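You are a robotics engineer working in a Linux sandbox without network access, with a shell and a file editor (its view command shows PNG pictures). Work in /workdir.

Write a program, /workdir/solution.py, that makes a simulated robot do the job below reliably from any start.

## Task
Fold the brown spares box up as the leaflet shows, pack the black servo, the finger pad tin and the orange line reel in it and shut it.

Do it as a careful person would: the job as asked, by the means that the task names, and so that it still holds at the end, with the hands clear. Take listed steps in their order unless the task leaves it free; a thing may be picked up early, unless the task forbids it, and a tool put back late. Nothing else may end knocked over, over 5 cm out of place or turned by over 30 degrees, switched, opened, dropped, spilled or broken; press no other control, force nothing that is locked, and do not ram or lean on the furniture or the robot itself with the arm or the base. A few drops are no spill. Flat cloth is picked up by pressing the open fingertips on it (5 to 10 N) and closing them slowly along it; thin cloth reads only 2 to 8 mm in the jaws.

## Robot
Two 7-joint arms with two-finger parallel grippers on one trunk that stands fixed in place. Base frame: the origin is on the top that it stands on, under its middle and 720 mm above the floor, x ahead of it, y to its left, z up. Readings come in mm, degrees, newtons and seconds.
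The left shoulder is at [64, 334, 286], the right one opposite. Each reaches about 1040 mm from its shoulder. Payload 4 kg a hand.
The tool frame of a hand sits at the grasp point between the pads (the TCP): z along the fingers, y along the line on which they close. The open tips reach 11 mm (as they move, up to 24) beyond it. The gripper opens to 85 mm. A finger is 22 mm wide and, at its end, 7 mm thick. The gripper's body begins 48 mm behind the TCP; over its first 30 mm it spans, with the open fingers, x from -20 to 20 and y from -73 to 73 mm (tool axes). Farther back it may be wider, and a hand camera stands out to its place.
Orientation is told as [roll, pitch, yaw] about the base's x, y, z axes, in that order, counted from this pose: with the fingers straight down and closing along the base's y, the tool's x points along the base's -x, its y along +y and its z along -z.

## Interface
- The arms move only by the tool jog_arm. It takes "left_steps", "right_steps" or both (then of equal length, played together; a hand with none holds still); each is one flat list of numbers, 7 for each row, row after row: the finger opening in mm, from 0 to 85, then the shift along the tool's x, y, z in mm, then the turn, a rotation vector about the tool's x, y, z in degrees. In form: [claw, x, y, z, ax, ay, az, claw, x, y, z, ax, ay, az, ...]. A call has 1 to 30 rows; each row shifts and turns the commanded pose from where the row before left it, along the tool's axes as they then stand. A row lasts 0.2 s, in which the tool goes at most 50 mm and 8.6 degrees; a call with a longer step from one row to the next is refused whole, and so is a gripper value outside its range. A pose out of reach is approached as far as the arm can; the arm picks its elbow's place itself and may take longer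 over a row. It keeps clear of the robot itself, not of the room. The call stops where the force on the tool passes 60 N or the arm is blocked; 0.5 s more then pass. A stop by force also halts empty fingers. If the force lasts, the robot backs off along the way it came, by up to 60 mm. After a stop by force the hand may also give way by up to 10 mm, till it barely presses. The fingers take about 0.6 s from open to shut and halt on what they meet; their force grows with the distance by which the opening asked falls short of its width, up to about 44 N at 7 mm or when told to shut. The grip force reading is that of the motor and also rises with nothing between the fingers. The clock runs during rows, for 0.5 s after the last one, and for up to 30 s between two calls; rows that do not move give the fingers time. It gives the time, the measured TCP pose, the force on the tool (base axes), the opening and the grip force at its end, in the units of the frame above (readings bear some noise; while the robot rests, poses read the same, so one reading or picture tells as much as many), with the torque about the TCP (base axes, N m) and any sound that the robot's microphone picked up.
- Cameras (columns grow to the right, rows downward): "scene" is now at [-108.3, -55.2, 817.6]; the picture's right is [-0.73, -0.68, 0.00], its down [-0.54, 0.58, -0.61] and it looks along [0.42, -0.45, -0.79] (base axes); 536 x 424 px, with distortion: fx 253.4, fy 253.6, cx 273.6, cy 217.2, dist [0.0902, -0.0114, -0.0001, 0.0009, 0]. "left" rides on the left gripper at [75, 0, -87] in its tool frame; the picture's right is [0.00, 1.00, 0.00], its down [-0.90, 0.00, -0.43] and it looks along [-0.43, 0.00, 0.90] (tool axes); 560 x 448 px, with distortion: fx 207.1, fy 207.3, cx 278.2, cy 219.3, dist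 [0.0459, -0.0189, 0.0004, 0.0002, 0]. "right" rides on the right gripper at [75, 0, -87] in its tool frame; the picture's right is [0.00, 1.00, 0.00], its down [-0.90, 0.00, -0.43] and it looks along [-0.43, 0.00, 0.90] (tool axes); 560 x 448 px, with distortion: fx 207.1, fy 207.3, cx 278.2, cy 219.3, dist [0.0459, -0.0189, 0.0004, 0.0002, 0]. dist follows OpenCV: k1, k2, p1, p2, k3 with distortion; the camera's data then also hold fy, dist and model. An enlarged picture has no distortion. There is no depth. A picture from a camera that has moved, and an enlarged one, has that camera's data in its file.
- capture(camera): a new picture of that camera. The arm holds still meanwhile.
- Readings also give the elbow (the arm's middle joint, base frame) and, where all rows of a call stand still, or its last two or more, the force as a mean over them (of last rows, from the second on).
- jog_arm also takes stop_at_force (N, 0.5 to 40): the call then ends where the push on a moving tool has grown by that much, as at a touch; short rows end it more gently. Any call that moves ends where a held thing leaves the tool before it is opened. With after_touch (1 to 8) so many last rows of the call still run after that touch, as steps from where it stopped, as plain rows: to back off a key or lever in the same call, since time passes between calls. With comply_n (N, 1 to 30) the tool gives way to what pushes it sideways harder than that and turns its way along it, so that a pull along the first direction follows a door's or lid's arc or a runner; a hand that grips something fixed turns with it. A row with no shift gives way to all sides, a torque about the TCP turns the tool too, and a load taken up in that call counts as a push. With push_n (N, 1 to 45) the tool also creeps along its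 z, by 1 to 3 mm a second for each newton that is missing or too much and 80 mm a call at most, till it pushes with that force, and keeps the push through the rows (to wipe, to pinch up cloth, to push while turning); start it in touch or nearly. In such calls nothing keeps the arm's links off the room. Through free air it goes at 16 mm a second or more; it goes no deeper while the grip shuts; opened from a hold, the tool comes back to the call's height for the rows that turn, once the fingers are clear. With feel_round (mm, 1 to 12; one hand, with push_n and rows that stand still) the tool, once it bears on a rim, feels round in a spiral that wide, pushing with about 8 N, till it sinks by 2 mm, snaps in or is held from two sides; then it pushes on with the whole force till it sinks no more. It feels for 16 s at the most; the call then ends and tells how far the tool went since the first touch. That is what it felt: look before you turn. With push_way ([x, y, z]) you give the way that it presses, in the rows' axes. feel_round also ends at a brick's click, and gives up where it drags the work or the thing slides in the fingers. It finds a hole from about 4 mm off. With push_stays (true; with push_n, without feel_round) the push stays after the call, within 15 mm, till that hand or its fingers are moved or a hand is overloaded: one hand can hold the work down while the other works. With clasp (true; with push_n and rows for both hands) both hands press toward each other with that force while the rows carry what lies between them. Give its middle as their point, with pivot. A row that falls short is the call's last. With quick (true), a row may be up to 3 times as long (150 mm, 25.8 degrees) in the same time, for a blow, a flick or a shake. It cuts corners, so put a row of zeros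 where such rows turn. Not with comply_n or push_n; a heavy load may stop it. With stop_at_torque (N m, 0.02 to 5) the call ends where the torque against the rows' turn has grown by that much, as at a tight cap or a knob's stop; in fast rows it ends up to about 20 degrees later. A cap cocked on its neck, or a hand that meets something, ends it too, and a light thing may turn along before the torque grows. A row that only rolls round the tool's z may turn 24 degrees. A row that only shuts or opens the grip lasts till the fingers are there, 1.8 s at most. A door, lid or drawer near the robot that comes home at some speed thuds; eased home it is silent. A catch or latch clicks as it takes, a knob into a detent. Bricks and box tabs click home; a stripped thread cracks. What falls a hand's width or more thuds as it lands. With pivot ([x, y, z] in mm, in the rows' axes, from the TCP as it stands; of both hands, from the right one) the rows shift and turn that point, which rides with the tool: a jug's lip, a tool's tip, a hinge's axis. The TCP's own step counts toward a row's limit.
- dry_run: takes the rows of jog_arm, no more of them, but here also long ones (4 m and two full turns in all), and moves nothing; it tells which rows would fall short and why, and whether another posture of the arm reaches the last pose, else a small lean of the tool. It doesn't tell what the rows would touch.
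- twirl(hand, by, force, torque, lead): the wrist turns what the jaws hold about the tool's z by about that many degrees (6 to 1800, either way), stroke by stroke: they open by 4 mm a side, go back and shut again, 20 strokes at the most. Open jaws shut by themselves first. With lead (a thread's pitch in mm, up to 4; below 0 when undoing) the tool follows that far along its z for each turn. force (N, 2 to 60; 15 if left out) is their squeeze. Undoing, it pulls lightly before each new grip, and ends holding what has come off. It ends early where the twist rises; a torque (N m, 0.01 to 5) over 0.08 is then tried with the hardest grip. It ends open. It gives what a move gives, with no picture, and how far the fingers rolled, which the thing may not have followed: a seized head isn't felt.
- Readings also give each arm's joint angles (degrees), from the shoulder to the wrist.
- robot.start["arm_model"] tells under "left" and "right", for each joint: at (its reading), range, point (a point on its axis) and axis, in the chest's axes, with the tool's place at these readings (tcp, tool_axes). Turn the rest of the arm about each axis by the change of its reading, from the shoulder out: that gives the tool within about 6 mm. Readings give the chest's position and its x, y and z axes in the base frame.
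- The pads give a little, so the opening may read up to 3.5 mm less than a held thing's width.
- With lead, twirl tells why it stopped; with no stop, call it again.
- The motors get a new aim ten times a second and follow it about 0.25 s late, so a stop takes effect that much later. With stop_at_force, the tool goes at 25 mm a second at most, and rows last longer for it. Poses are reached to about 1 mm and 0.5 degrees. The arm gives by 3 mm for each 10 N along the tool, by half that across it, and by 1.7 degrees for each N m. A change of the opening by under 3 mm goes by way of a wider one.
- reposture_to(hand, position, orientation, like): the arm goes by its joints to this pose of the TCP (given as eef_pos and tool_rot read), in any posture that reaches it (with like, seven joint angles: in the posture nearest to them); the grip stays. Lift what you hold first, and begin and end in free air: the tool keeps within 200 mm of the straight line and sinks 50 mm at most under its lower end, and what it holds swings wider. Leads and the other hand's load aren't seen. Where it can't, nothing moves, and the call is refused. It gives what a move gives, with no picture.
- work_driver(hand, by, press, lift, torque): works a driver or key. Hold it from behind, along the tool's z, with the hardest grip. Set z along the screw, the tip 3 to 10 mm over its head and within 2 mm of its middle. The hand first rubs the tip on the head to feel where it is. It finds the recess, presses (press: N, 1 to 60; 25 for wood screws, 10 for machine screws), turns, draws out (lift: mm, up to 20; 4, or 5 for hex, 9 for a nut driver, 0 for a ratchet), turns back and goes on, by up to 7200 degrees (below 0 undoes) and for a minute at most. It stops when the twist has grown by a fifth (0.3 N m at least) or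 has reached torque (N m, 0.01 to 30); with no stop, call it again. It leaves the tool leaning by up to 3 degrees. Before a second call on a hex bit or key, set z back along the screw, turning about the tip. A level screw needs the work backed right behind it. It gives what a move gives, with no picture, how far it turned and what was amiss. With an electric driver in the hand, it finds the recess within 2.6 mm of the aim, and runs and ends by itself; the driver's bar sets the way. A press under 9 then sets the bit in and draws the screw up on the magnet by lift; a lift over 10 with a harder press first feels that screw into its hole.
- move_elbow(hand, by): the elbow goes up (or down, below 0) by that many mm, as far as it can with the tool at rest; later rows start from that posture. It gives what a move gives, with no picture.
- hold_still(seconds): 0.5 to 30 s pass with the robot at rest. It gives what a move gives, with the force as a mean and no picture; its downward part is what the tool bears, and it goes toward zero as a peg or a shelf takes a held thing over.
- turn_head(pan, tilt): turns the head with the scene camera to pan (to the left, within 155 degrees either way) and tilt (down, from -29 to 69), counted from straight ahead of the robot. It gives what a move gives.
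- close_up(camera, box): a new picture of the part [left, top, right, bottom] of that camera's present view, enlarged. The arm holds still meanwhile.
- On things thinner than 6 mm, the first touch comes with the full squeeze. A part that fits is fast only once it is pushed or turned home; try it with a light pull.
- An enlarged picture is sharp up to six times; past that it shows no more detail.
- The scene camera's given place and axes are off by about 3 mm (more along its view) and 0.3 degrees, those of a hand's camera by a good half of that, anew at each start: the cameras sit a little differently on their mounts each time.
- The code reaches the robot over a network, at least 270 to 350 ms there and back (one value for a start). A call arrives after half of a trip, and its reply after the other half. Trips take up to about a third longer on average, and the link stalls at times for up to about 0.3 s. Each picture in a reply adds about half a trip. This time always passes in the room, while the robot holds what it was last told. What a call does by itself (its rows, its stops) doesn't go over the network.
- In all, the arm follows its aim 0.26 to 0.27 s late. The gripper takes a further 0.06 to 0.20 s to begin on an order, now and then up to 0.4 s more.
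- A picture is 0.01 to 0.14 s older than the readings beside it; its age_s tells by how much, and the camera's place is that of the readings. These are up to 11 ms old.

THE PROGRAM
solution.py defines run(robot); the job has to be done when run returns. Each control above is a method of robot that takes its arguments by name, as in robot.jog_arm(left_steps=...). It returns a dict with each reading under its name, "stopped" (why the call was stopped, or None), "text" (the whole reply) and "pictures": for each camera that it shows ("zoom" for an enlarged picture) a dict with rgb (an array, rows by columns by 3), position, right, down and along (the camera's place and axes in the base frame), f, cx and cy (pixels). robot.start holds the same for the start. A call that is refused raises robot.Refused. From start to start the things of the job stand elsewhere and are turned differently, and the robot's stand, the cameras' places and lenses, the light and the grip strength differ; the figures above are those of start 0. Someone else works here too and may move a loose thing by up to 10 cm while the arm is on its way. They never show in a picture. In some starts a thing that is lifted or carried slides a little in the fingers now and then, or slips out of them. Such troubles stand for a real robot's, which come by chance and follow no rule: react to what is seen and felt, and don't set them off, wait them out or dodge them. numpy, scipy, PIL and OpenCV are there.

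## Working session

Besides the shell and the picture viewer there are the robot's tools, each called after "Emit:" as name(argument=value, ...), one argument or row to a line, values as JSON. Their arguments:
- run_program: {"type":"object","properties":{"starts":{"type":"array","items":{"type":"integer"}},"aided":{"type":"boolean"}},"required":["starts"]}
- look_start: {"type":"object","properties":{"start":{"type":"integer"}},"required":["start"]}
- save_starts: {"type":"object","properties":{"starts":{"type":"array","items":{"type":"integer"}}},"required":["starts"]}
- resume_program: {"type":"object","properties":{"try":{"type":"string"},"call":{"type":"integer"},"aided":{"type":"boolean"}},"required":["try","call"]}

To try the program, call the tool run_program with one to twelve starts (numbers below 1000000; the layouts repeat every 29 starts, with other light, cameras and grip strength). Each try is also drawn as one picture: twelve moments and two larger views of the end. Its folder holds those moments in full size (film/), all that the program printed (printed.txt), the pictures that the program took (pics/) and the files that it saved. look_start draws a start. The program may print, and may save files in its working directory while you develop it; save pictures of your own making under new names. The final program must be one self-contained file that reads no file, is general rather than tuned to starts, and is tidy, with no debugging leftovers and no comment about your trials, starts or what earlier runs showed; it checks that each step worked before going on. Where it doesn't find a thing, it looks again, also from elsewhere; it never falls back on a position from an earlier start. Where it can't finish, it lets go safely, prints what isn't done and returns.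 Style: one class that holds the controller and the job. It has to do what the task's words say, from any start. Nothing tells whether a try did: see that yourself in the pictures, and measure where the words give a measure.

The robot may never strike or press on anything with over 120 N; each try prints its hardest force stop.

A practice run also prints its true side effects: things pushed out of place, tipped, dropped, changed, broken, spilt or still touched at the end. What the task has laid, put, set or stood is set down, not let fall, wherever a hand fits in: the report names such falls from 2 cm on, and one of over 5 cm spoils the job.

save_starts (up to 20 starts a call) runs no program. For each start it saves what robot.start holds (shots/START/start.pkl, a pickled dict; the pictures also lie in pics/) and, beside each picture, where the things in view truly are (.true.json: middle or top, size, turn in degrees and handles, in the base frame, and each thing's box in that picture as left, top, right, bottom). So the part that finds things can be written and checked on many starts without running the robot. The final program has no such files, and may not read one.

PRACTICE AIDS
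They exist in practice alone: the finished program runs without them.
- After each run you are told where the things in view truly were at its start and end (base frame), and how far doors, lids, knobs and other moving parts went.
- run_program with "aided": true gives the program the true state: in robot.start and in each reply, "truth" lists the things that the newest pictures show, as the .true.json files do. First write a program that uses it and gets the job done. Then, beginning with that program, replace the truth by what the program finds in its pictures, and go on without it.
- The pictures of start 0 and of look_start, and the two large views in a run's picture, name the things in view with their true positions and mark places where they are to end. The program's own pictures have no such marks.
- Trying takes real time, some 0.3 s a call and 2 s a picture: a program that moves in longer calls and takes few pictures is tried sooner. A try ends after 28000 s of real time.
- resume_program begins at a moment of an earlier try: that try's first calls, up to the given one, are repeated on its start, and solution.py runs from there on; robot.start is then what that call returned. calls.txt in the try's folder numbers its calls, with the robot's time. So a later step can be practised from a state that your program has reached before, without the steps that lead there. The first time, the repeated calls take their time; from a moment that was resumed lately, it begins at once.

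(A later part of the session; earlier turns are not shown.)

View /tmp/a.png

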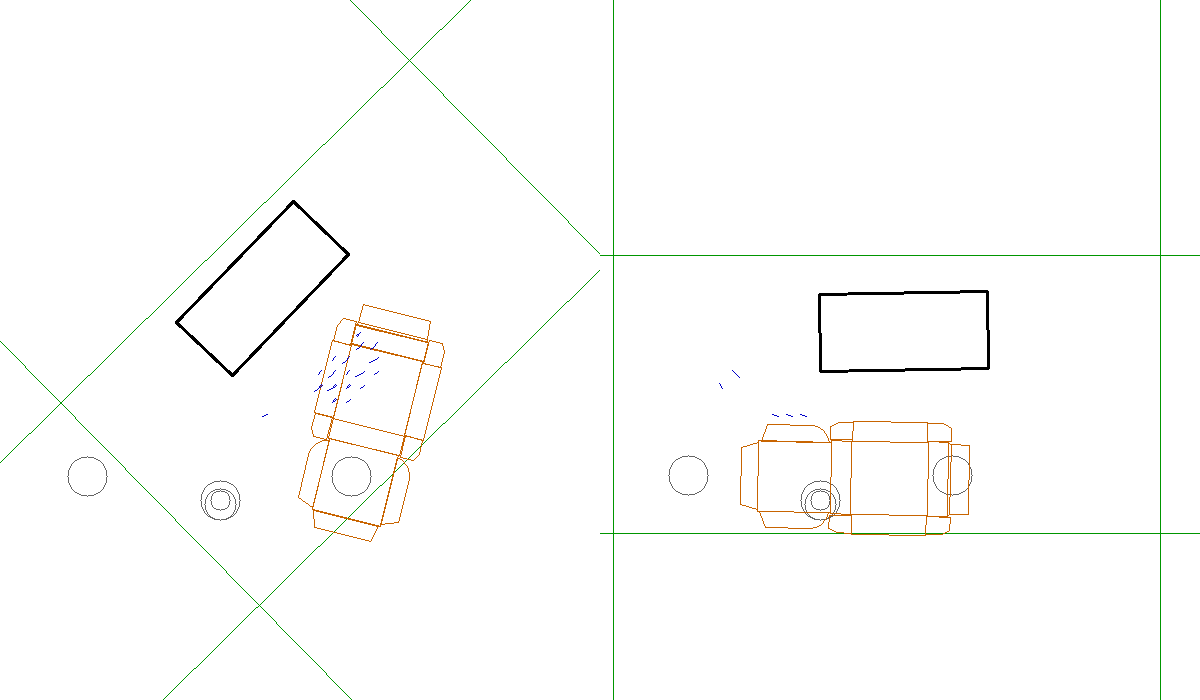

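```bash
cd /workdir; ls; wc -l src/*.py dev/*.py
```

```text
__pycache__
dev
pics
runs
shots
solution.py
src
start0
   98 src/a_head.py
   17 src/b_init.py
  258 src/c_plan.py
   58 src/d_see.py
  193 src/e_move.py
   53 src/f_carry.py
  135 src/g_drag.py
   87 src/g_place.py
  193 src/h_fold.py
   83 dev/base.py
   27 dev/calls.py
   94 dev/devjob.py
   25 dev/e1.py
    6 dev/e10.py
   15 dev/e11.py
   13 dev/e12.py
   26 dev/e13.py
   25 dev/e14.py
   34 dev/e2.py
   12 dev/e3.py
   25 dev/e4.py
   28 dev/e5.py
   16 dev/e6.py
   25 dev/e7.py
   16 dev/e8.py
   13 dev/e9.py
   13 dev/e9f.py
   32 dev/fake.py
   33 dev/kin.py
    8 dev/last.py
   37 dev/maps.py
   13 dev/off.py
   32 dev/ortho.py
   11 dev/sheet.py
 1754 total
```

```bash
cd /workdir; cat src/a_head.py src/b_init.py src/c_plan.py
```

```text
"""Folds the spares box, packs the servo, the tin and the reel in it and shuts it.

Lengths are in mm, angles in degrees, forces in N. The box frame has its origin in the
middle of the box floor, x to the right, y toward the lid and z up.
"""
import itertools
from collections import namedtuple

import cv2
import numpy as np
from scipy.spatial.transform import Rotation

X, Y, Z = np.eye(3)
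DOWN = np.diag([-1.0, 1.0, -1.0])
HANDS = ("left", "right")
OTHER = {"left": "right", "right": "left"}

# Arm and hand. Balls are x, y, z, radius in the tool frame; the first four are the fingers.
UPPER_ARM, FOREARM, WRIST_TO_TCP = 421.0, 314.0, 309.5
TIP = np.array([11.0, 6.3, 24.2])
HAND_BALLS = np.array([
    (0, 3, 12, 13), (0, -3, 12, 13), (0, 3, -8, 15), (0, -3, -8, 15),
    (0, 20, -28, 20), (0, -20, -28, 20), (0, 42, -58, 24), (0, -42, -58, 24),
    (0, 0, -62, 26), (0, 0, -105, 43), (77, 0, -95, 24), (-40, 0, -95, 25), (0, 0, -155, 45),
    (50, 0, -152, 31), (0, 0, -205, 46), (0, 0, -258, 47), (0, 0, -310, 50)], float)
BALL_SPREAD = np.array([.5, -.5, .5, -.5, .45, -.45, .12, -.12] + [0] * 9)
LEAFLET = (210.0, 96.5, 265.0)

# The things to pack: name -> (width in the jaws, radius that it takes up, height).
ITEMS = {"black servo": (41.0, 34.0, 20.0), "finger pad tin": (49.0, 25.0, 19.0), "orange line reel": (50.0, 25.0, 19.0)}

# Newtons for each mm that a hand gives way, downward and sideways.
STIFF_DOWN, STIFF_SIDE = 2.4, 1.65

# The blank: panel -> (parent, a point of its crease, direction away from the parent, outline).
CARD = 3.0
PANELS = {
    "floor": (None, (0, 0), (0, 1), [(-91.5, -96.5), (91.5, -96.5), (91.5, 96.5), (-91.5, 96.5)]),
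    "front wall": ("floor", (0, -96.5), (0, -1), [(-93, -96.5), (-93, -145.7), (93, -145.7), (93, -96.5)]),
    "wall top": ("front wall", (0, -145.7), (0, -1), [(-91, -145.7), (-88.5, -152.3), (88.5, -152.3), (91, -145.7)]),
    "inner wall": ("wall top", (0, -152.3), (0, -1), [(-88.5, -152.3), (-86, -199.2), (86, -199.2), (88.5, -152.3)]),
    "back wall": ("floor", (0, 96.5), (0, 1), [(-91.5, 96.5), (91.5, 96.5), (91.5, 145.9), (-91.5, 145.9)]),
    "lid": ("back wall", (0, 145.9), (0, 1), [(-88, 145.9), (88, 145.9), (88, 329), (-88, 329)]),
    "lid flap": ("lid", (0, 329), (0, 1), [(-83, 329), (83, 329), (72, 371), (-72, 371)]),
}
for _name, _s in (("right", 1), ("left", -1)):
    for _panel, _parent, _point, _out, _outline in (
            ("side", "floor", (91.5, 0), (1, 0), [(91.5, -93.3), (140.7, -93.3), (140.7, 93.3), (91.5, 93.3)]),
            ("front ear", _name + " side", (116.5, -93.3), (0, -1),
             [(94.5, -93.3), (94.5, -153), (128, -153), (138.5, -133), (138.5, -93.3)]),
            ("back ear", _name + " side", (116.5, 93.3), (0, 1),
             [(94.5, 93.3), (138.5, 93.3), (138.5, 130), (128, 149.5), (94.5, 149.5)]),
            ("lid wing", "lid", (87.5, 250), (1, 0),
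             [(87.5, 152), (103, 156), (117, 167), (126, 182), (129, 197), (129, 307), (87.5, 323)])):
        PANELS[f"{_name} {_panel}"] = (_parent, (_s * _point[0], _point[1]), (_s * _out[0], _out[1]),
                                       [(_s * x, y) for x, y in _outline][::_s])

# The folds in the leaflet's order; within a stage the order is free.
STAGES = (("right side", "left side"), ("right front ear", "left front ear", "right back ear", "left back ear"),
          ("front wall",), ("right lid wing", "left lid wing", "lid flap"), ("lid",))

# The fingertips' way behind the lid: y, z, and how far above them the lid's end lies on the fingers.
BEHIND_LID = np.array([
    (250, 225, 0), (350, 205, 0), (348, 38, 0), (321, 38, 24), (296, 94, 24), (258, 140, 24), (209, 175, 24),
    (154, 192, 24), (93, 190, 0), (50, 175, 0), (24, 146, 0), (22, 110, 0), (44, 78, 0), (68, 63, 0)], float)

# Where a hand is told to be, how wide, and the longest shift in a row on the way there.
Aim = namedtuple("Aim", "p R width step", defaults=(0.0, 45.0))


def vec(*parts):
    return np.array(parts, float)


def unit(v):
    return v / np.maximum(np.linalg.norm(v, axis=-1, keepdims=True), 1e-9)


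def turn(axis, angle):
    """Rotation matrices about an axis; axis and angle may be stacks."""
    return Rotation.from_rotvec(unit(np.asarray(axis, float)) * np.radians(angle)[..., None]).as_matrix()


def dot(a, b):
    return (a * b).sum(-1)


def apply(R, v):
    return (R @ v[..., None])[..., 0]


def wrap(angle):
    return (angle + 180) % 360 - 180


class Stuck(Exception):
    """A step could not be done."""


class BoxJob:
    """Controls both arms and does the job."""

    def __init__(self, robot):
        self.robot = robot
        self.reply = start = robot.start
        self.chest, self.arm_model = np.array(start["chest position"]), start["arm_model"]
        self.shoulder = {hand: self.chest + vec(*self.arm_model[hand]["point"][0][:2], 0) for hand in HANDS}
        head = np.array(start["pictures"]["scene"]["position"])
        self.posts = [(s * (1, 1, 0), s, 52) for s in self.shoulder.values()]
        self.posts += [(vec(0, 0, 0), vec(0, 0, 90), 50), (vec(-10, 0, 110), vec(35, 0, 110), 40),
                       (vec(0, 0, 110), head, 25)]
        self.radii = np.r_[HAND_BALLS[:, 3], [47] * 3, [52] * 4]
        self.table = self.leaflet = self.place = None
        self.angles, self.items, self.steps, self.scores, self.done = {}, {}, {}, {}, []
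        self.aim = {hand: Aim(*self.pose(hand), min(start[hand + "_gripper_width"], 85.0)) for hand in HANDS}
    # ------------------------------------------------------------------ room and clearance

    def arm_shape(self, hand, p, R, width=0.0):
        """Balls that fill the arm at these tool poses, and how far it is inside its joint ranges."""
        shoulder, tool = self.shoulder[hand], R[..., 2]
        wrist = p - WRIST_TO_TCP * tool
        span = wrist - shoulder
        length = np.linalg.norm(span, axis=-1)
        ahead = unit(span * (1, 1, 0))
        bend = np.clip((UPPER_ARM ** 2 + length ** 2 - FOREARM ** 2) / (2 * UPPER_ARM * length), -1, 1)
        tilt = np.pi / 2 - np.arcsin(span[..., 2] / length) - np.arccos(bend)
        elbow = shoulder + UPPER_ARM * (np.sin(tilt)[..., None] * ahead + np.cos(tilt)[..., None] * Z)
        fore = unit(wrist - elbow)
        hinge = unit(np.cross(fore, tool))
        swing = np.degrees(np.arccos(np.clip(dot(hinge, np.cross(Z, ahead)), -1, 1)))
        pitch = np.degrees(np.arccos(np.clip(dot(fore, tool), -1, 1)))
        roll = np.degrees(np.arccos(np.clip(-dot(hinge, R[..., 1]), -1, 1)))
        ease = np.minimum.reduce([length - 258, 712 - length, 2 * (112 - pitch), 2 * (pitch - 6), 95 - swing,
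                                  162 - roll, 3 * (np.degrees(tilt) + 2)])
        share = vec(.25, .5, .75, 1)[:, None]
        balls = np.concatenate([self.hand_balls(p, R, width),
                                wrist[..., None, :] + share * (elbow - wrist)[..., None, :],
                                elbow[..., None, :] + share[:3] * (shoulder - elbow)[..., None, :]], -2)
        return balls, ease

    def leaflet_gap(self, points):
        """Distance of points from the A-shaped leaflet."""
        half, foot, top = LEAFLET
        local = (points - self.leaflet[0]) @ self.leaflet[1]
        y, z = np.abs(local[..., 1]), local[..., 2]
        slope = np.hypot(foot, top)
        across = (y * top + (z - top) * foot) / slope
        beyond = np.maximum(((z - top) * top - y * foot) / slope, 0)
        side = np.where(beyond > 0, np.hypot(across, beyond), across)
        end = np.abs(local[..., 0]) - half
        return np.where((side > 0) & (end > 0), np.hypot(side, end), np.maximum(side, end))

    def trunk_gap(self, points):
        """Distance of points from the camera mast and the feet of both arms."""
        gaps = []
        for a, b, radius in self.posts:
            t = np.clip(dot(points - a, b - a) / dot(b - a, b - a), 0, 1)
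            gaps.append(np.linalg.norm(points - a - t[..., None] * (b - a), axis=-1) - radius)
        return np.minimum.reduce(gaps)

    def table_gaps(self, points):
        """Distances of points inside the table's edges; the last edge is the open one at the robot."""
        return self.table[:, 2] - points[..., :2] @ self.table[:, :2].T

    def room_gap(self, hand, balls):
        """Least distance of an arm from the leaflet, the walls, the table top and the trunk."""
        n = len(HAND_BALLS)
        gap = self.leaflet_gap(balls) - self.radii - 8
        gap[..., :n + 4] = np.minimum(gap[..., :n + 4], self.trunk_gap(balls[..., :n + 4, :]) - self.radii[:n + 4])
        gap[..., 4:] = np.minimum(gap[..., 4:], balls[..., 4:, 2] - self.radii[4:])
        keep = self.radii + np.clip(balls[..., 2] - 400, 0, 80)
        keep = np.minimum(keep[..., None], self.table_gaps(self.shoulder[hand])[:3] - 40)
        return np.minimum(gap, (self.table_gaps(balls)[..., :3] - keep).min(-1)).min(-1)

    def ball_gap(self, a, b):
        """Least distance between two sets of arm balls."""
        n = a.shape[-2]
        square = dot(a, a)[..., :, None] + dot(b, b)[..., None, :] - 2 * a @ np.swapaxes(b, -1, -2)
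        return (np.sqrt(np.maximum(square, 0)) - self.radii[:n, None] - self.radii[:n]).min((-1, -2))

    @staticmethod
    def panel_frames(angles):
        """For each panel, the turn and shift that take it from the flat blank to its folded place."""
        frames = {"floor": (np.eye(3), np.zeros(3))}
        for name, (parent, point, out, _) in PANELS.items():
            if parent:
                R0, t0 = frames[parent]
                R, pivot = turn(np.cross((*out, 0), Z), angles.get(name, 0.0)), vec(*point, CARD / 2)
                frames[name] = R0 @ R, t0 + R0 @ (pivot - R @ pivot)
        return frames

    def card_gap(self, balls, angles, skip=()):
        """Least distance of arm balls, given in the box frame, from the panels that stand up."""
        gap = np.full(balls.shape[:-2], 999.0)
        for name, (R, t) in self.panel_frames(angles).items():
            if name not in skip and np.abs(R - np.eye(3)).max() > .05:
                outline = np.array(PANELS[name][3])
                low, high = vec(*outline.min(0), 0), vec(*outline.max(0), CARD)
                local = (balls - t) @ R
                away = np.linalg.norm(local - np.clip(local, low, high), axis=-1)
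                gap = np.minimum(gap, (away - self.radii[:balls.shape[-2]]).min(-1))
        return gap

    @staticmethod
    def hand_balls(p, R, width=0.0):
        local = HAND_BALLS[:, :3] + np.multiply.outer(width, np.outer(BALL_SPREAD, Y))
        return p[..., None, :] + local @ np.swapaxes(R, -1, -2)

    # ------------------------------------------------------------------ ways to hold and to push

    @staticmethod
    def tool_turn(heading, lean):
        """Tool axes with the camera toward heading and the wrist leant along the vector lean, by its length."""
        lean = np.asarray(lean, float)
        tilt = np.radians(np.stack([-lean[..., 1], lean[..., 0], 0 * lean[..., 0]], -1))
        return Rotation.from_rotvec(tilt).as_matrix() @ turn(Z, np.asarray(heading) + 180.0) @ DOWN

    def tool_turns(self, heading, x, y):
        """The same for arrays of headings and of leans toward x and y."""
        heading, x, y = np.broadcast_arrays(heading, x, y)
        return self.tool_turn(heading.ravel(), np.c_[x.ravel(), y.ravel()]).reshape(*heading.shape, 3, 3)

    @staticmethod
    def keyed(keys, **more):
        """Ways of one hand with the poses that are checked for clearance, picked from its paths."""
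        return dict(more, p=np.stack([p[:, k] for (p, _), k in keys], 1), R=np.stack([R[:, k] for (_, R), k in keys], 1))

    @staticmethod
    def tip_offset(R, out=None):
        """From the spot that the shut fingertips touch to the TCP: on a floor, or on an edge that faces out."""
        corners = R @ (TIP * [(1, 1, 1), (1, -1, 1), (-1, 1, 1), (-1, -1, 1)]).T
        offset = -R[..., 2] * TIP[2]
        offset[..., 2] = -corners[..., 2, :].min(-1)
        if out is not None:
            offset = offset - out * (dot(offset, out) + (out @ corners).min(-1))[..., None]
        return offset

    def holds(self, spots, angles, count=260, most=30):
        """A fixed random choice of ways to press on these spots of the card."""
        rng = np.random.default_rng(1)
        n = count * 4
        spot = np.array(spots, float)[rng.integers(len(spots), size=n)]
        way, size = rng.uniform(0, 2 * np.pi, n), most * np.sqrt(rng.uniform(0, 1, n))
        R = self.tool_turn(rng.integers(8, size=n) * 45.0, size[:, None] * np.stack([np.cos(way), np.sin(way)], 1))
        p = spot + self.tip_offset(R)
        free = np.flatnonzero(self.card_gap(self.hand_balls(p, R), angles) > 5)[:count]
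        return dict(spot=spot[free], p=p[free, None], R=R[free, None], cost=(size[free] / 12) ** 2)

    def pair_up(self, push, hold, angles, skip, line=None):
        """A step: its pushes, its holds, and how well each push goes with each hold."""
        if push["R"].ndim == 3:
            push["R"] = np.repeat(push["R"][:, None], push["p"].shape[1], 1)
        pushing = self.hand_balls(push["p"], push["R"], push.get("width", 0))
        holding = self.hand_balls(hold["p"], hold["R"])
        gap = np.array([self.ball_gap(balls, holding).min(1) for balls in pushing])
        gap = np.minimum(gap, 10 + 3 * self.card_gap(pushing, angles, skip).min(1)[:, None])
        cost = push["cost"][:, None] + hold["cost"]
        if line is not None:
            off = np.abs(dot(push["spot"][:, None] - hold["spot"], line))
            gap, cost = np.where(off <= 25, gap, -99), cost + (off / 15) ** 2
        return dict(push=push, hold=hold, gap=gap, cost=cost)

    def flap_step(self, name, angles):
        """Ways to lift a long flap by its edge and to fold it right over."""
        parent, point, out, outline = PANELS[name]
        point, out = vec(*point, 0), vec(*out, 0)
        along = np.cross(Z, out)
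        depth = (np.array(outline) @ out[:2]).max() - point @ out
        stations = np.linspace(-1, 1, 5) * (36 if "wing" in name else 60 if "side" in name else 45)
        station, flip, lean = np.array(list(itertools.product(stations, (0, 180), (-24, -12, 0, 12, 24)))).T
        R = self.tool_turn(np.degrees(np.arctan2(out[1], out[0])) + flip, lean[:, None] * along[:2] + out[:2])
        spot = point + station[:, None] * along
        keys = np.array([(depth + 12) * out + Z, (depth + 12) * out + 60 * Z, -(depth - 9) * out + 8 * Z, -(depth - 12) * out + 75 * Z])
        push = dict(spot=spot, R=R, p=(spot + self.tip_offset(R, out))[:, None] + keys,
                    cost=(lean / 12) ** 2 + (station / 60) ** 2)
        spots = [point + s * along - d * out + CARD * Z for s in stations for d in (120, 140, 155, 164)]
        return dict(self.pair_up(push, self.holds(spots, angles), angles, [name], along), depth=depth)

    def ear_step(self, name, angles):
        """Ways to sweep an ear round its crease.

        The flat of the fingers turns with the ear and leans back, so that the tips push it low down;
        pushed higher, it would tip the side in and dig into the card under it.
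        """
        side, end = np.sign(PANELS[name][1])
        flip, (back, aside) = np.repeat((0, 180), 9), np.array(2 * [
            (4, 0), (6, -8), (6, 8), (13, 0), (11, -16), (11, 16), (22, -10), (22, 10), (16, 25)]).T
        behind, beside = unit(vec(side, .58 * end)), unit(vec(-.58 * side, end))
        ear = np.linspace(-58, 160, 15)
        headings = flip[:, None] + side * end * np.clip(ear, 5, 55)
        leans = np.repeat(np.outer(back, behind) + np.outer(aside, beside), len(ear), 0)
        R = self.tool_turn(headings.ravel(), leans).reshape(*headings.shape, 3, 3)
        ear = np.radians(ear)[:, None]
        along = np.cos(ear) * end * Y - np.sin(ear) * side * X
        ahead = -np.cos(ear) * side * X - np.sin(ear) * end * Y
        rise = 42 * R[..., 2] / R[..., 2, 2, None] * (1, 1, 0)
        flat, edge = np.abs(dot(R[..., 0], ahead)), np.abs(dot(R[..., 1], ahead))
        lead = TIP[0] * flat + np.maximum(TIP[1] * edge, 19 * edge + dot(rise, ahead)) + CARD / 2
        radius = 42 - dot(rise, along) * np.clip(ear[:, 0] - 1, 0, 1)
        path = vec(side * 91.5, end * 93.3, 5.5) + radius[..., None] * along - lead[..., None] * ahead + self.tip_offset(R)
        keys = [0, 0, 7, 14, 8]
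        push = dict(R=R[:, keys], p=path[:, keys] + np.outer((62, 0, 0, 0, 62), Z), path=path, turns=R,
                    cost=(back / 14) ** 2 + (aside / 10) ** 2)
        spots = [(x, y, CARD) for x in (-45, 0, 45) for y in (-70, -35, 0, 35, 70)]
        return self.pair_up(push, self.holds(spots, angles), angles, [name, PANELS[name][0]])

    def front_step(self, angles):
        """Ways to lift the front strip, roll it over the ears and push it home from inside."""
        station, flip, lean = np.array(list(itertools.product((-15, 0, 15), (-90, 90), (-21, -14, -7, 0, 7, 14, 21)))).T
        leans = np.repeat(lean, 5)[:, None] * X[:2] + np.outer(np.tile((-1, -1, -1, -1, 4), len(lean)), Y[:2])
        R = self.tool_turn(np.repeat(flip, 5), leans).reshape(-1, 5, 3, 3)
        spot = station[:, None] * X
        keys = vec((0, -222, 1), (0, -222, 60), (0, -52, 56), (0, -52, 20), (0, -76, 8))
        push = dict(spot=spot, R=R, p=spot[:, None] + self.tip_offset(R) + keys, cost=(lean / 9) ** 2)
        spots = [(x, y, CARD) for x in (-30, -15, 0, 15, 30) for y in (60, 75, 86)]
        return self.pair_up(push, self.holds(spots, angles), angles, ["front wall", "wall top", "inner wall"], X)

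    def lid_step(self, angles):
        """Ways to crease the back wall by a wing, to push it home from behind and to fold the lid over,
        while the other hand holds the floor, then backs the front wall and then guides the flap in."""
        side, flip, back, aside = np.array([
            (side, flip, back, aside) for side in (-1, 1) for flip, backs in ((90, (10, 18, 26)), (-90, (24,)))
            for back in backs for aside in (-16, -8, 0, 8, 16)]).T
        wall = np.array([0, 13, 26, 39, 52, 64, 76, 56, 36])
        R = self.tool_turns(flip[:, None], 0, (back[:, None] - 10) * (1 - wall / 76) - 10 * wall / 76)
        wall = np.radians(wall)[:, None]
        pads = (96.5 + 180 * np.cos(wall) - 28 * np.sin(wall)) * Y + (1.5 + 180 * np.sin(wall) + 28 * np.cos(wall)) * Z
        pinch = pads + 87.5 * side[:, None, None] * X - 11 * R[..., 2], R
        R = self.tool_turns(flip[:, None], aside[:, None], back[:, None] + np.zeros(len(BEHIND_LID)))
        marks = BEHIND_LID[:, :2] @ (Y, Z) - np.outer(np.tan(np.radians(back)), BEHIND_LID[:, 2])[..., None] * Y
        behind = marks + self.tip_offset(R, Y), R
        R = self.tool_turns(flip[:, None], aside[:, None], vec(24, 14, 4))
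        clamp = vec(0, 93, 53) - TIP[2] * R[..., 2] + TIP[1] * np.abs(R[..., 2:, 1]) * Z, R
        keys = ((pinch, 0), (pinch, 0), (pinch, 6), (behind, 2), (behind, 8), (behind, 10), (behind, 11), (clamp, 0), (clamp, 2))
        push = self.keyed(keys, pinch=pinch, behind=behind, clamp=clamp, width=36.0 * (np.arange(9) < 3),
                          cost=(aside / 12) ** 2 + ((back - 18) / 14) ** 2)
        push["p"][:, 0] += 60 * Z
        flip, aside, ahead = np.array(list(itertools.product((-90, 90), (-24, -12, 0, 12, 24), (6, 20)))).T
        R = self.tool_turns(flip[:, None], aside[:, None], -np.c_[ahead, 22 + (flip > 0) * 14, 0 * ahead])
        spot = (-68 + .8 * ahead)[:, None] * Y + CARD * Z
        p = np.stack([spot + self.tip_offset(R[:, 0]), vec(0, -98, 32) + self.tip_offset(R[:, 1], -Y),
                      vec(0, -83, 55.5) + self.tip_offset(R[:, 2], -Y)], 1)
        hold = self.keyed([((p, R), k) for k in (0, 0, 0, 1, 1, 1, 1, 2, 2)], spot=spot, cost=(aside / 14) ** 2 + (flip > 0) * 5)
        return self.pair_up(push, hold, angles, ["lid flap", "right lid wing", "left lid wing"])

    def rate_step(self, step, place, enough=-99.0):
        """The best way to do a step with the box at this place: score, pushing hand, push and hold."""
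        origin, axes = place
        push, hold = step["push"], step["hold"]
        best = (-99.0, None, None, None)
        for hand in HANDS:
            pushing, ease = self.arm_shape(hand, origin + push["p"] @ axes.T, axes @ push["R"], push.get("width", 0))
            can_push = ease.min(1)
            i = np.flatnonzero(can_push > enough)
            can_push = np.minimum(can_push[i], self.room_gap(hand, pushing[i]).min(1)) if len(i) else i
            if not len(i) or can_push.max() <= enough:
                continue
            holding, ease = self.arm_shape(OTHER[hand], origin + hold["p"] @ axes.T, axes @ hold["R"])
            j = np.flatnonzero(ease.min(1) > enough)
            if not len(j):
                continue
            can_hold = np.minimum(ease[j], self.room_gap(OTHER[hand], holding[j])).min(1)
            gap = np.minimum(np.minimum(can_push[:, None], can_hold), step["gap"][np.ix_(i, j)])
            cost = step["cost"][np.ix_(i, j)]
            score = np.minimum(gap, 35) - cost
            a, b = np.unravel_index(np.argsort(-score, axis=None)[:24], score.shape)
            apart = self.ball_gap(pushing[i[a]], holding[j[b]]).min(1) - 10
            score = np.minimum(np.minimum(gap[a, b], apart), 35) - cost[a, b]
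            k = np.argmax(score)
            if score[k] > best[0]:
                best = (score[k], hand, i[a[k]], j[b[k]])
        return best
```

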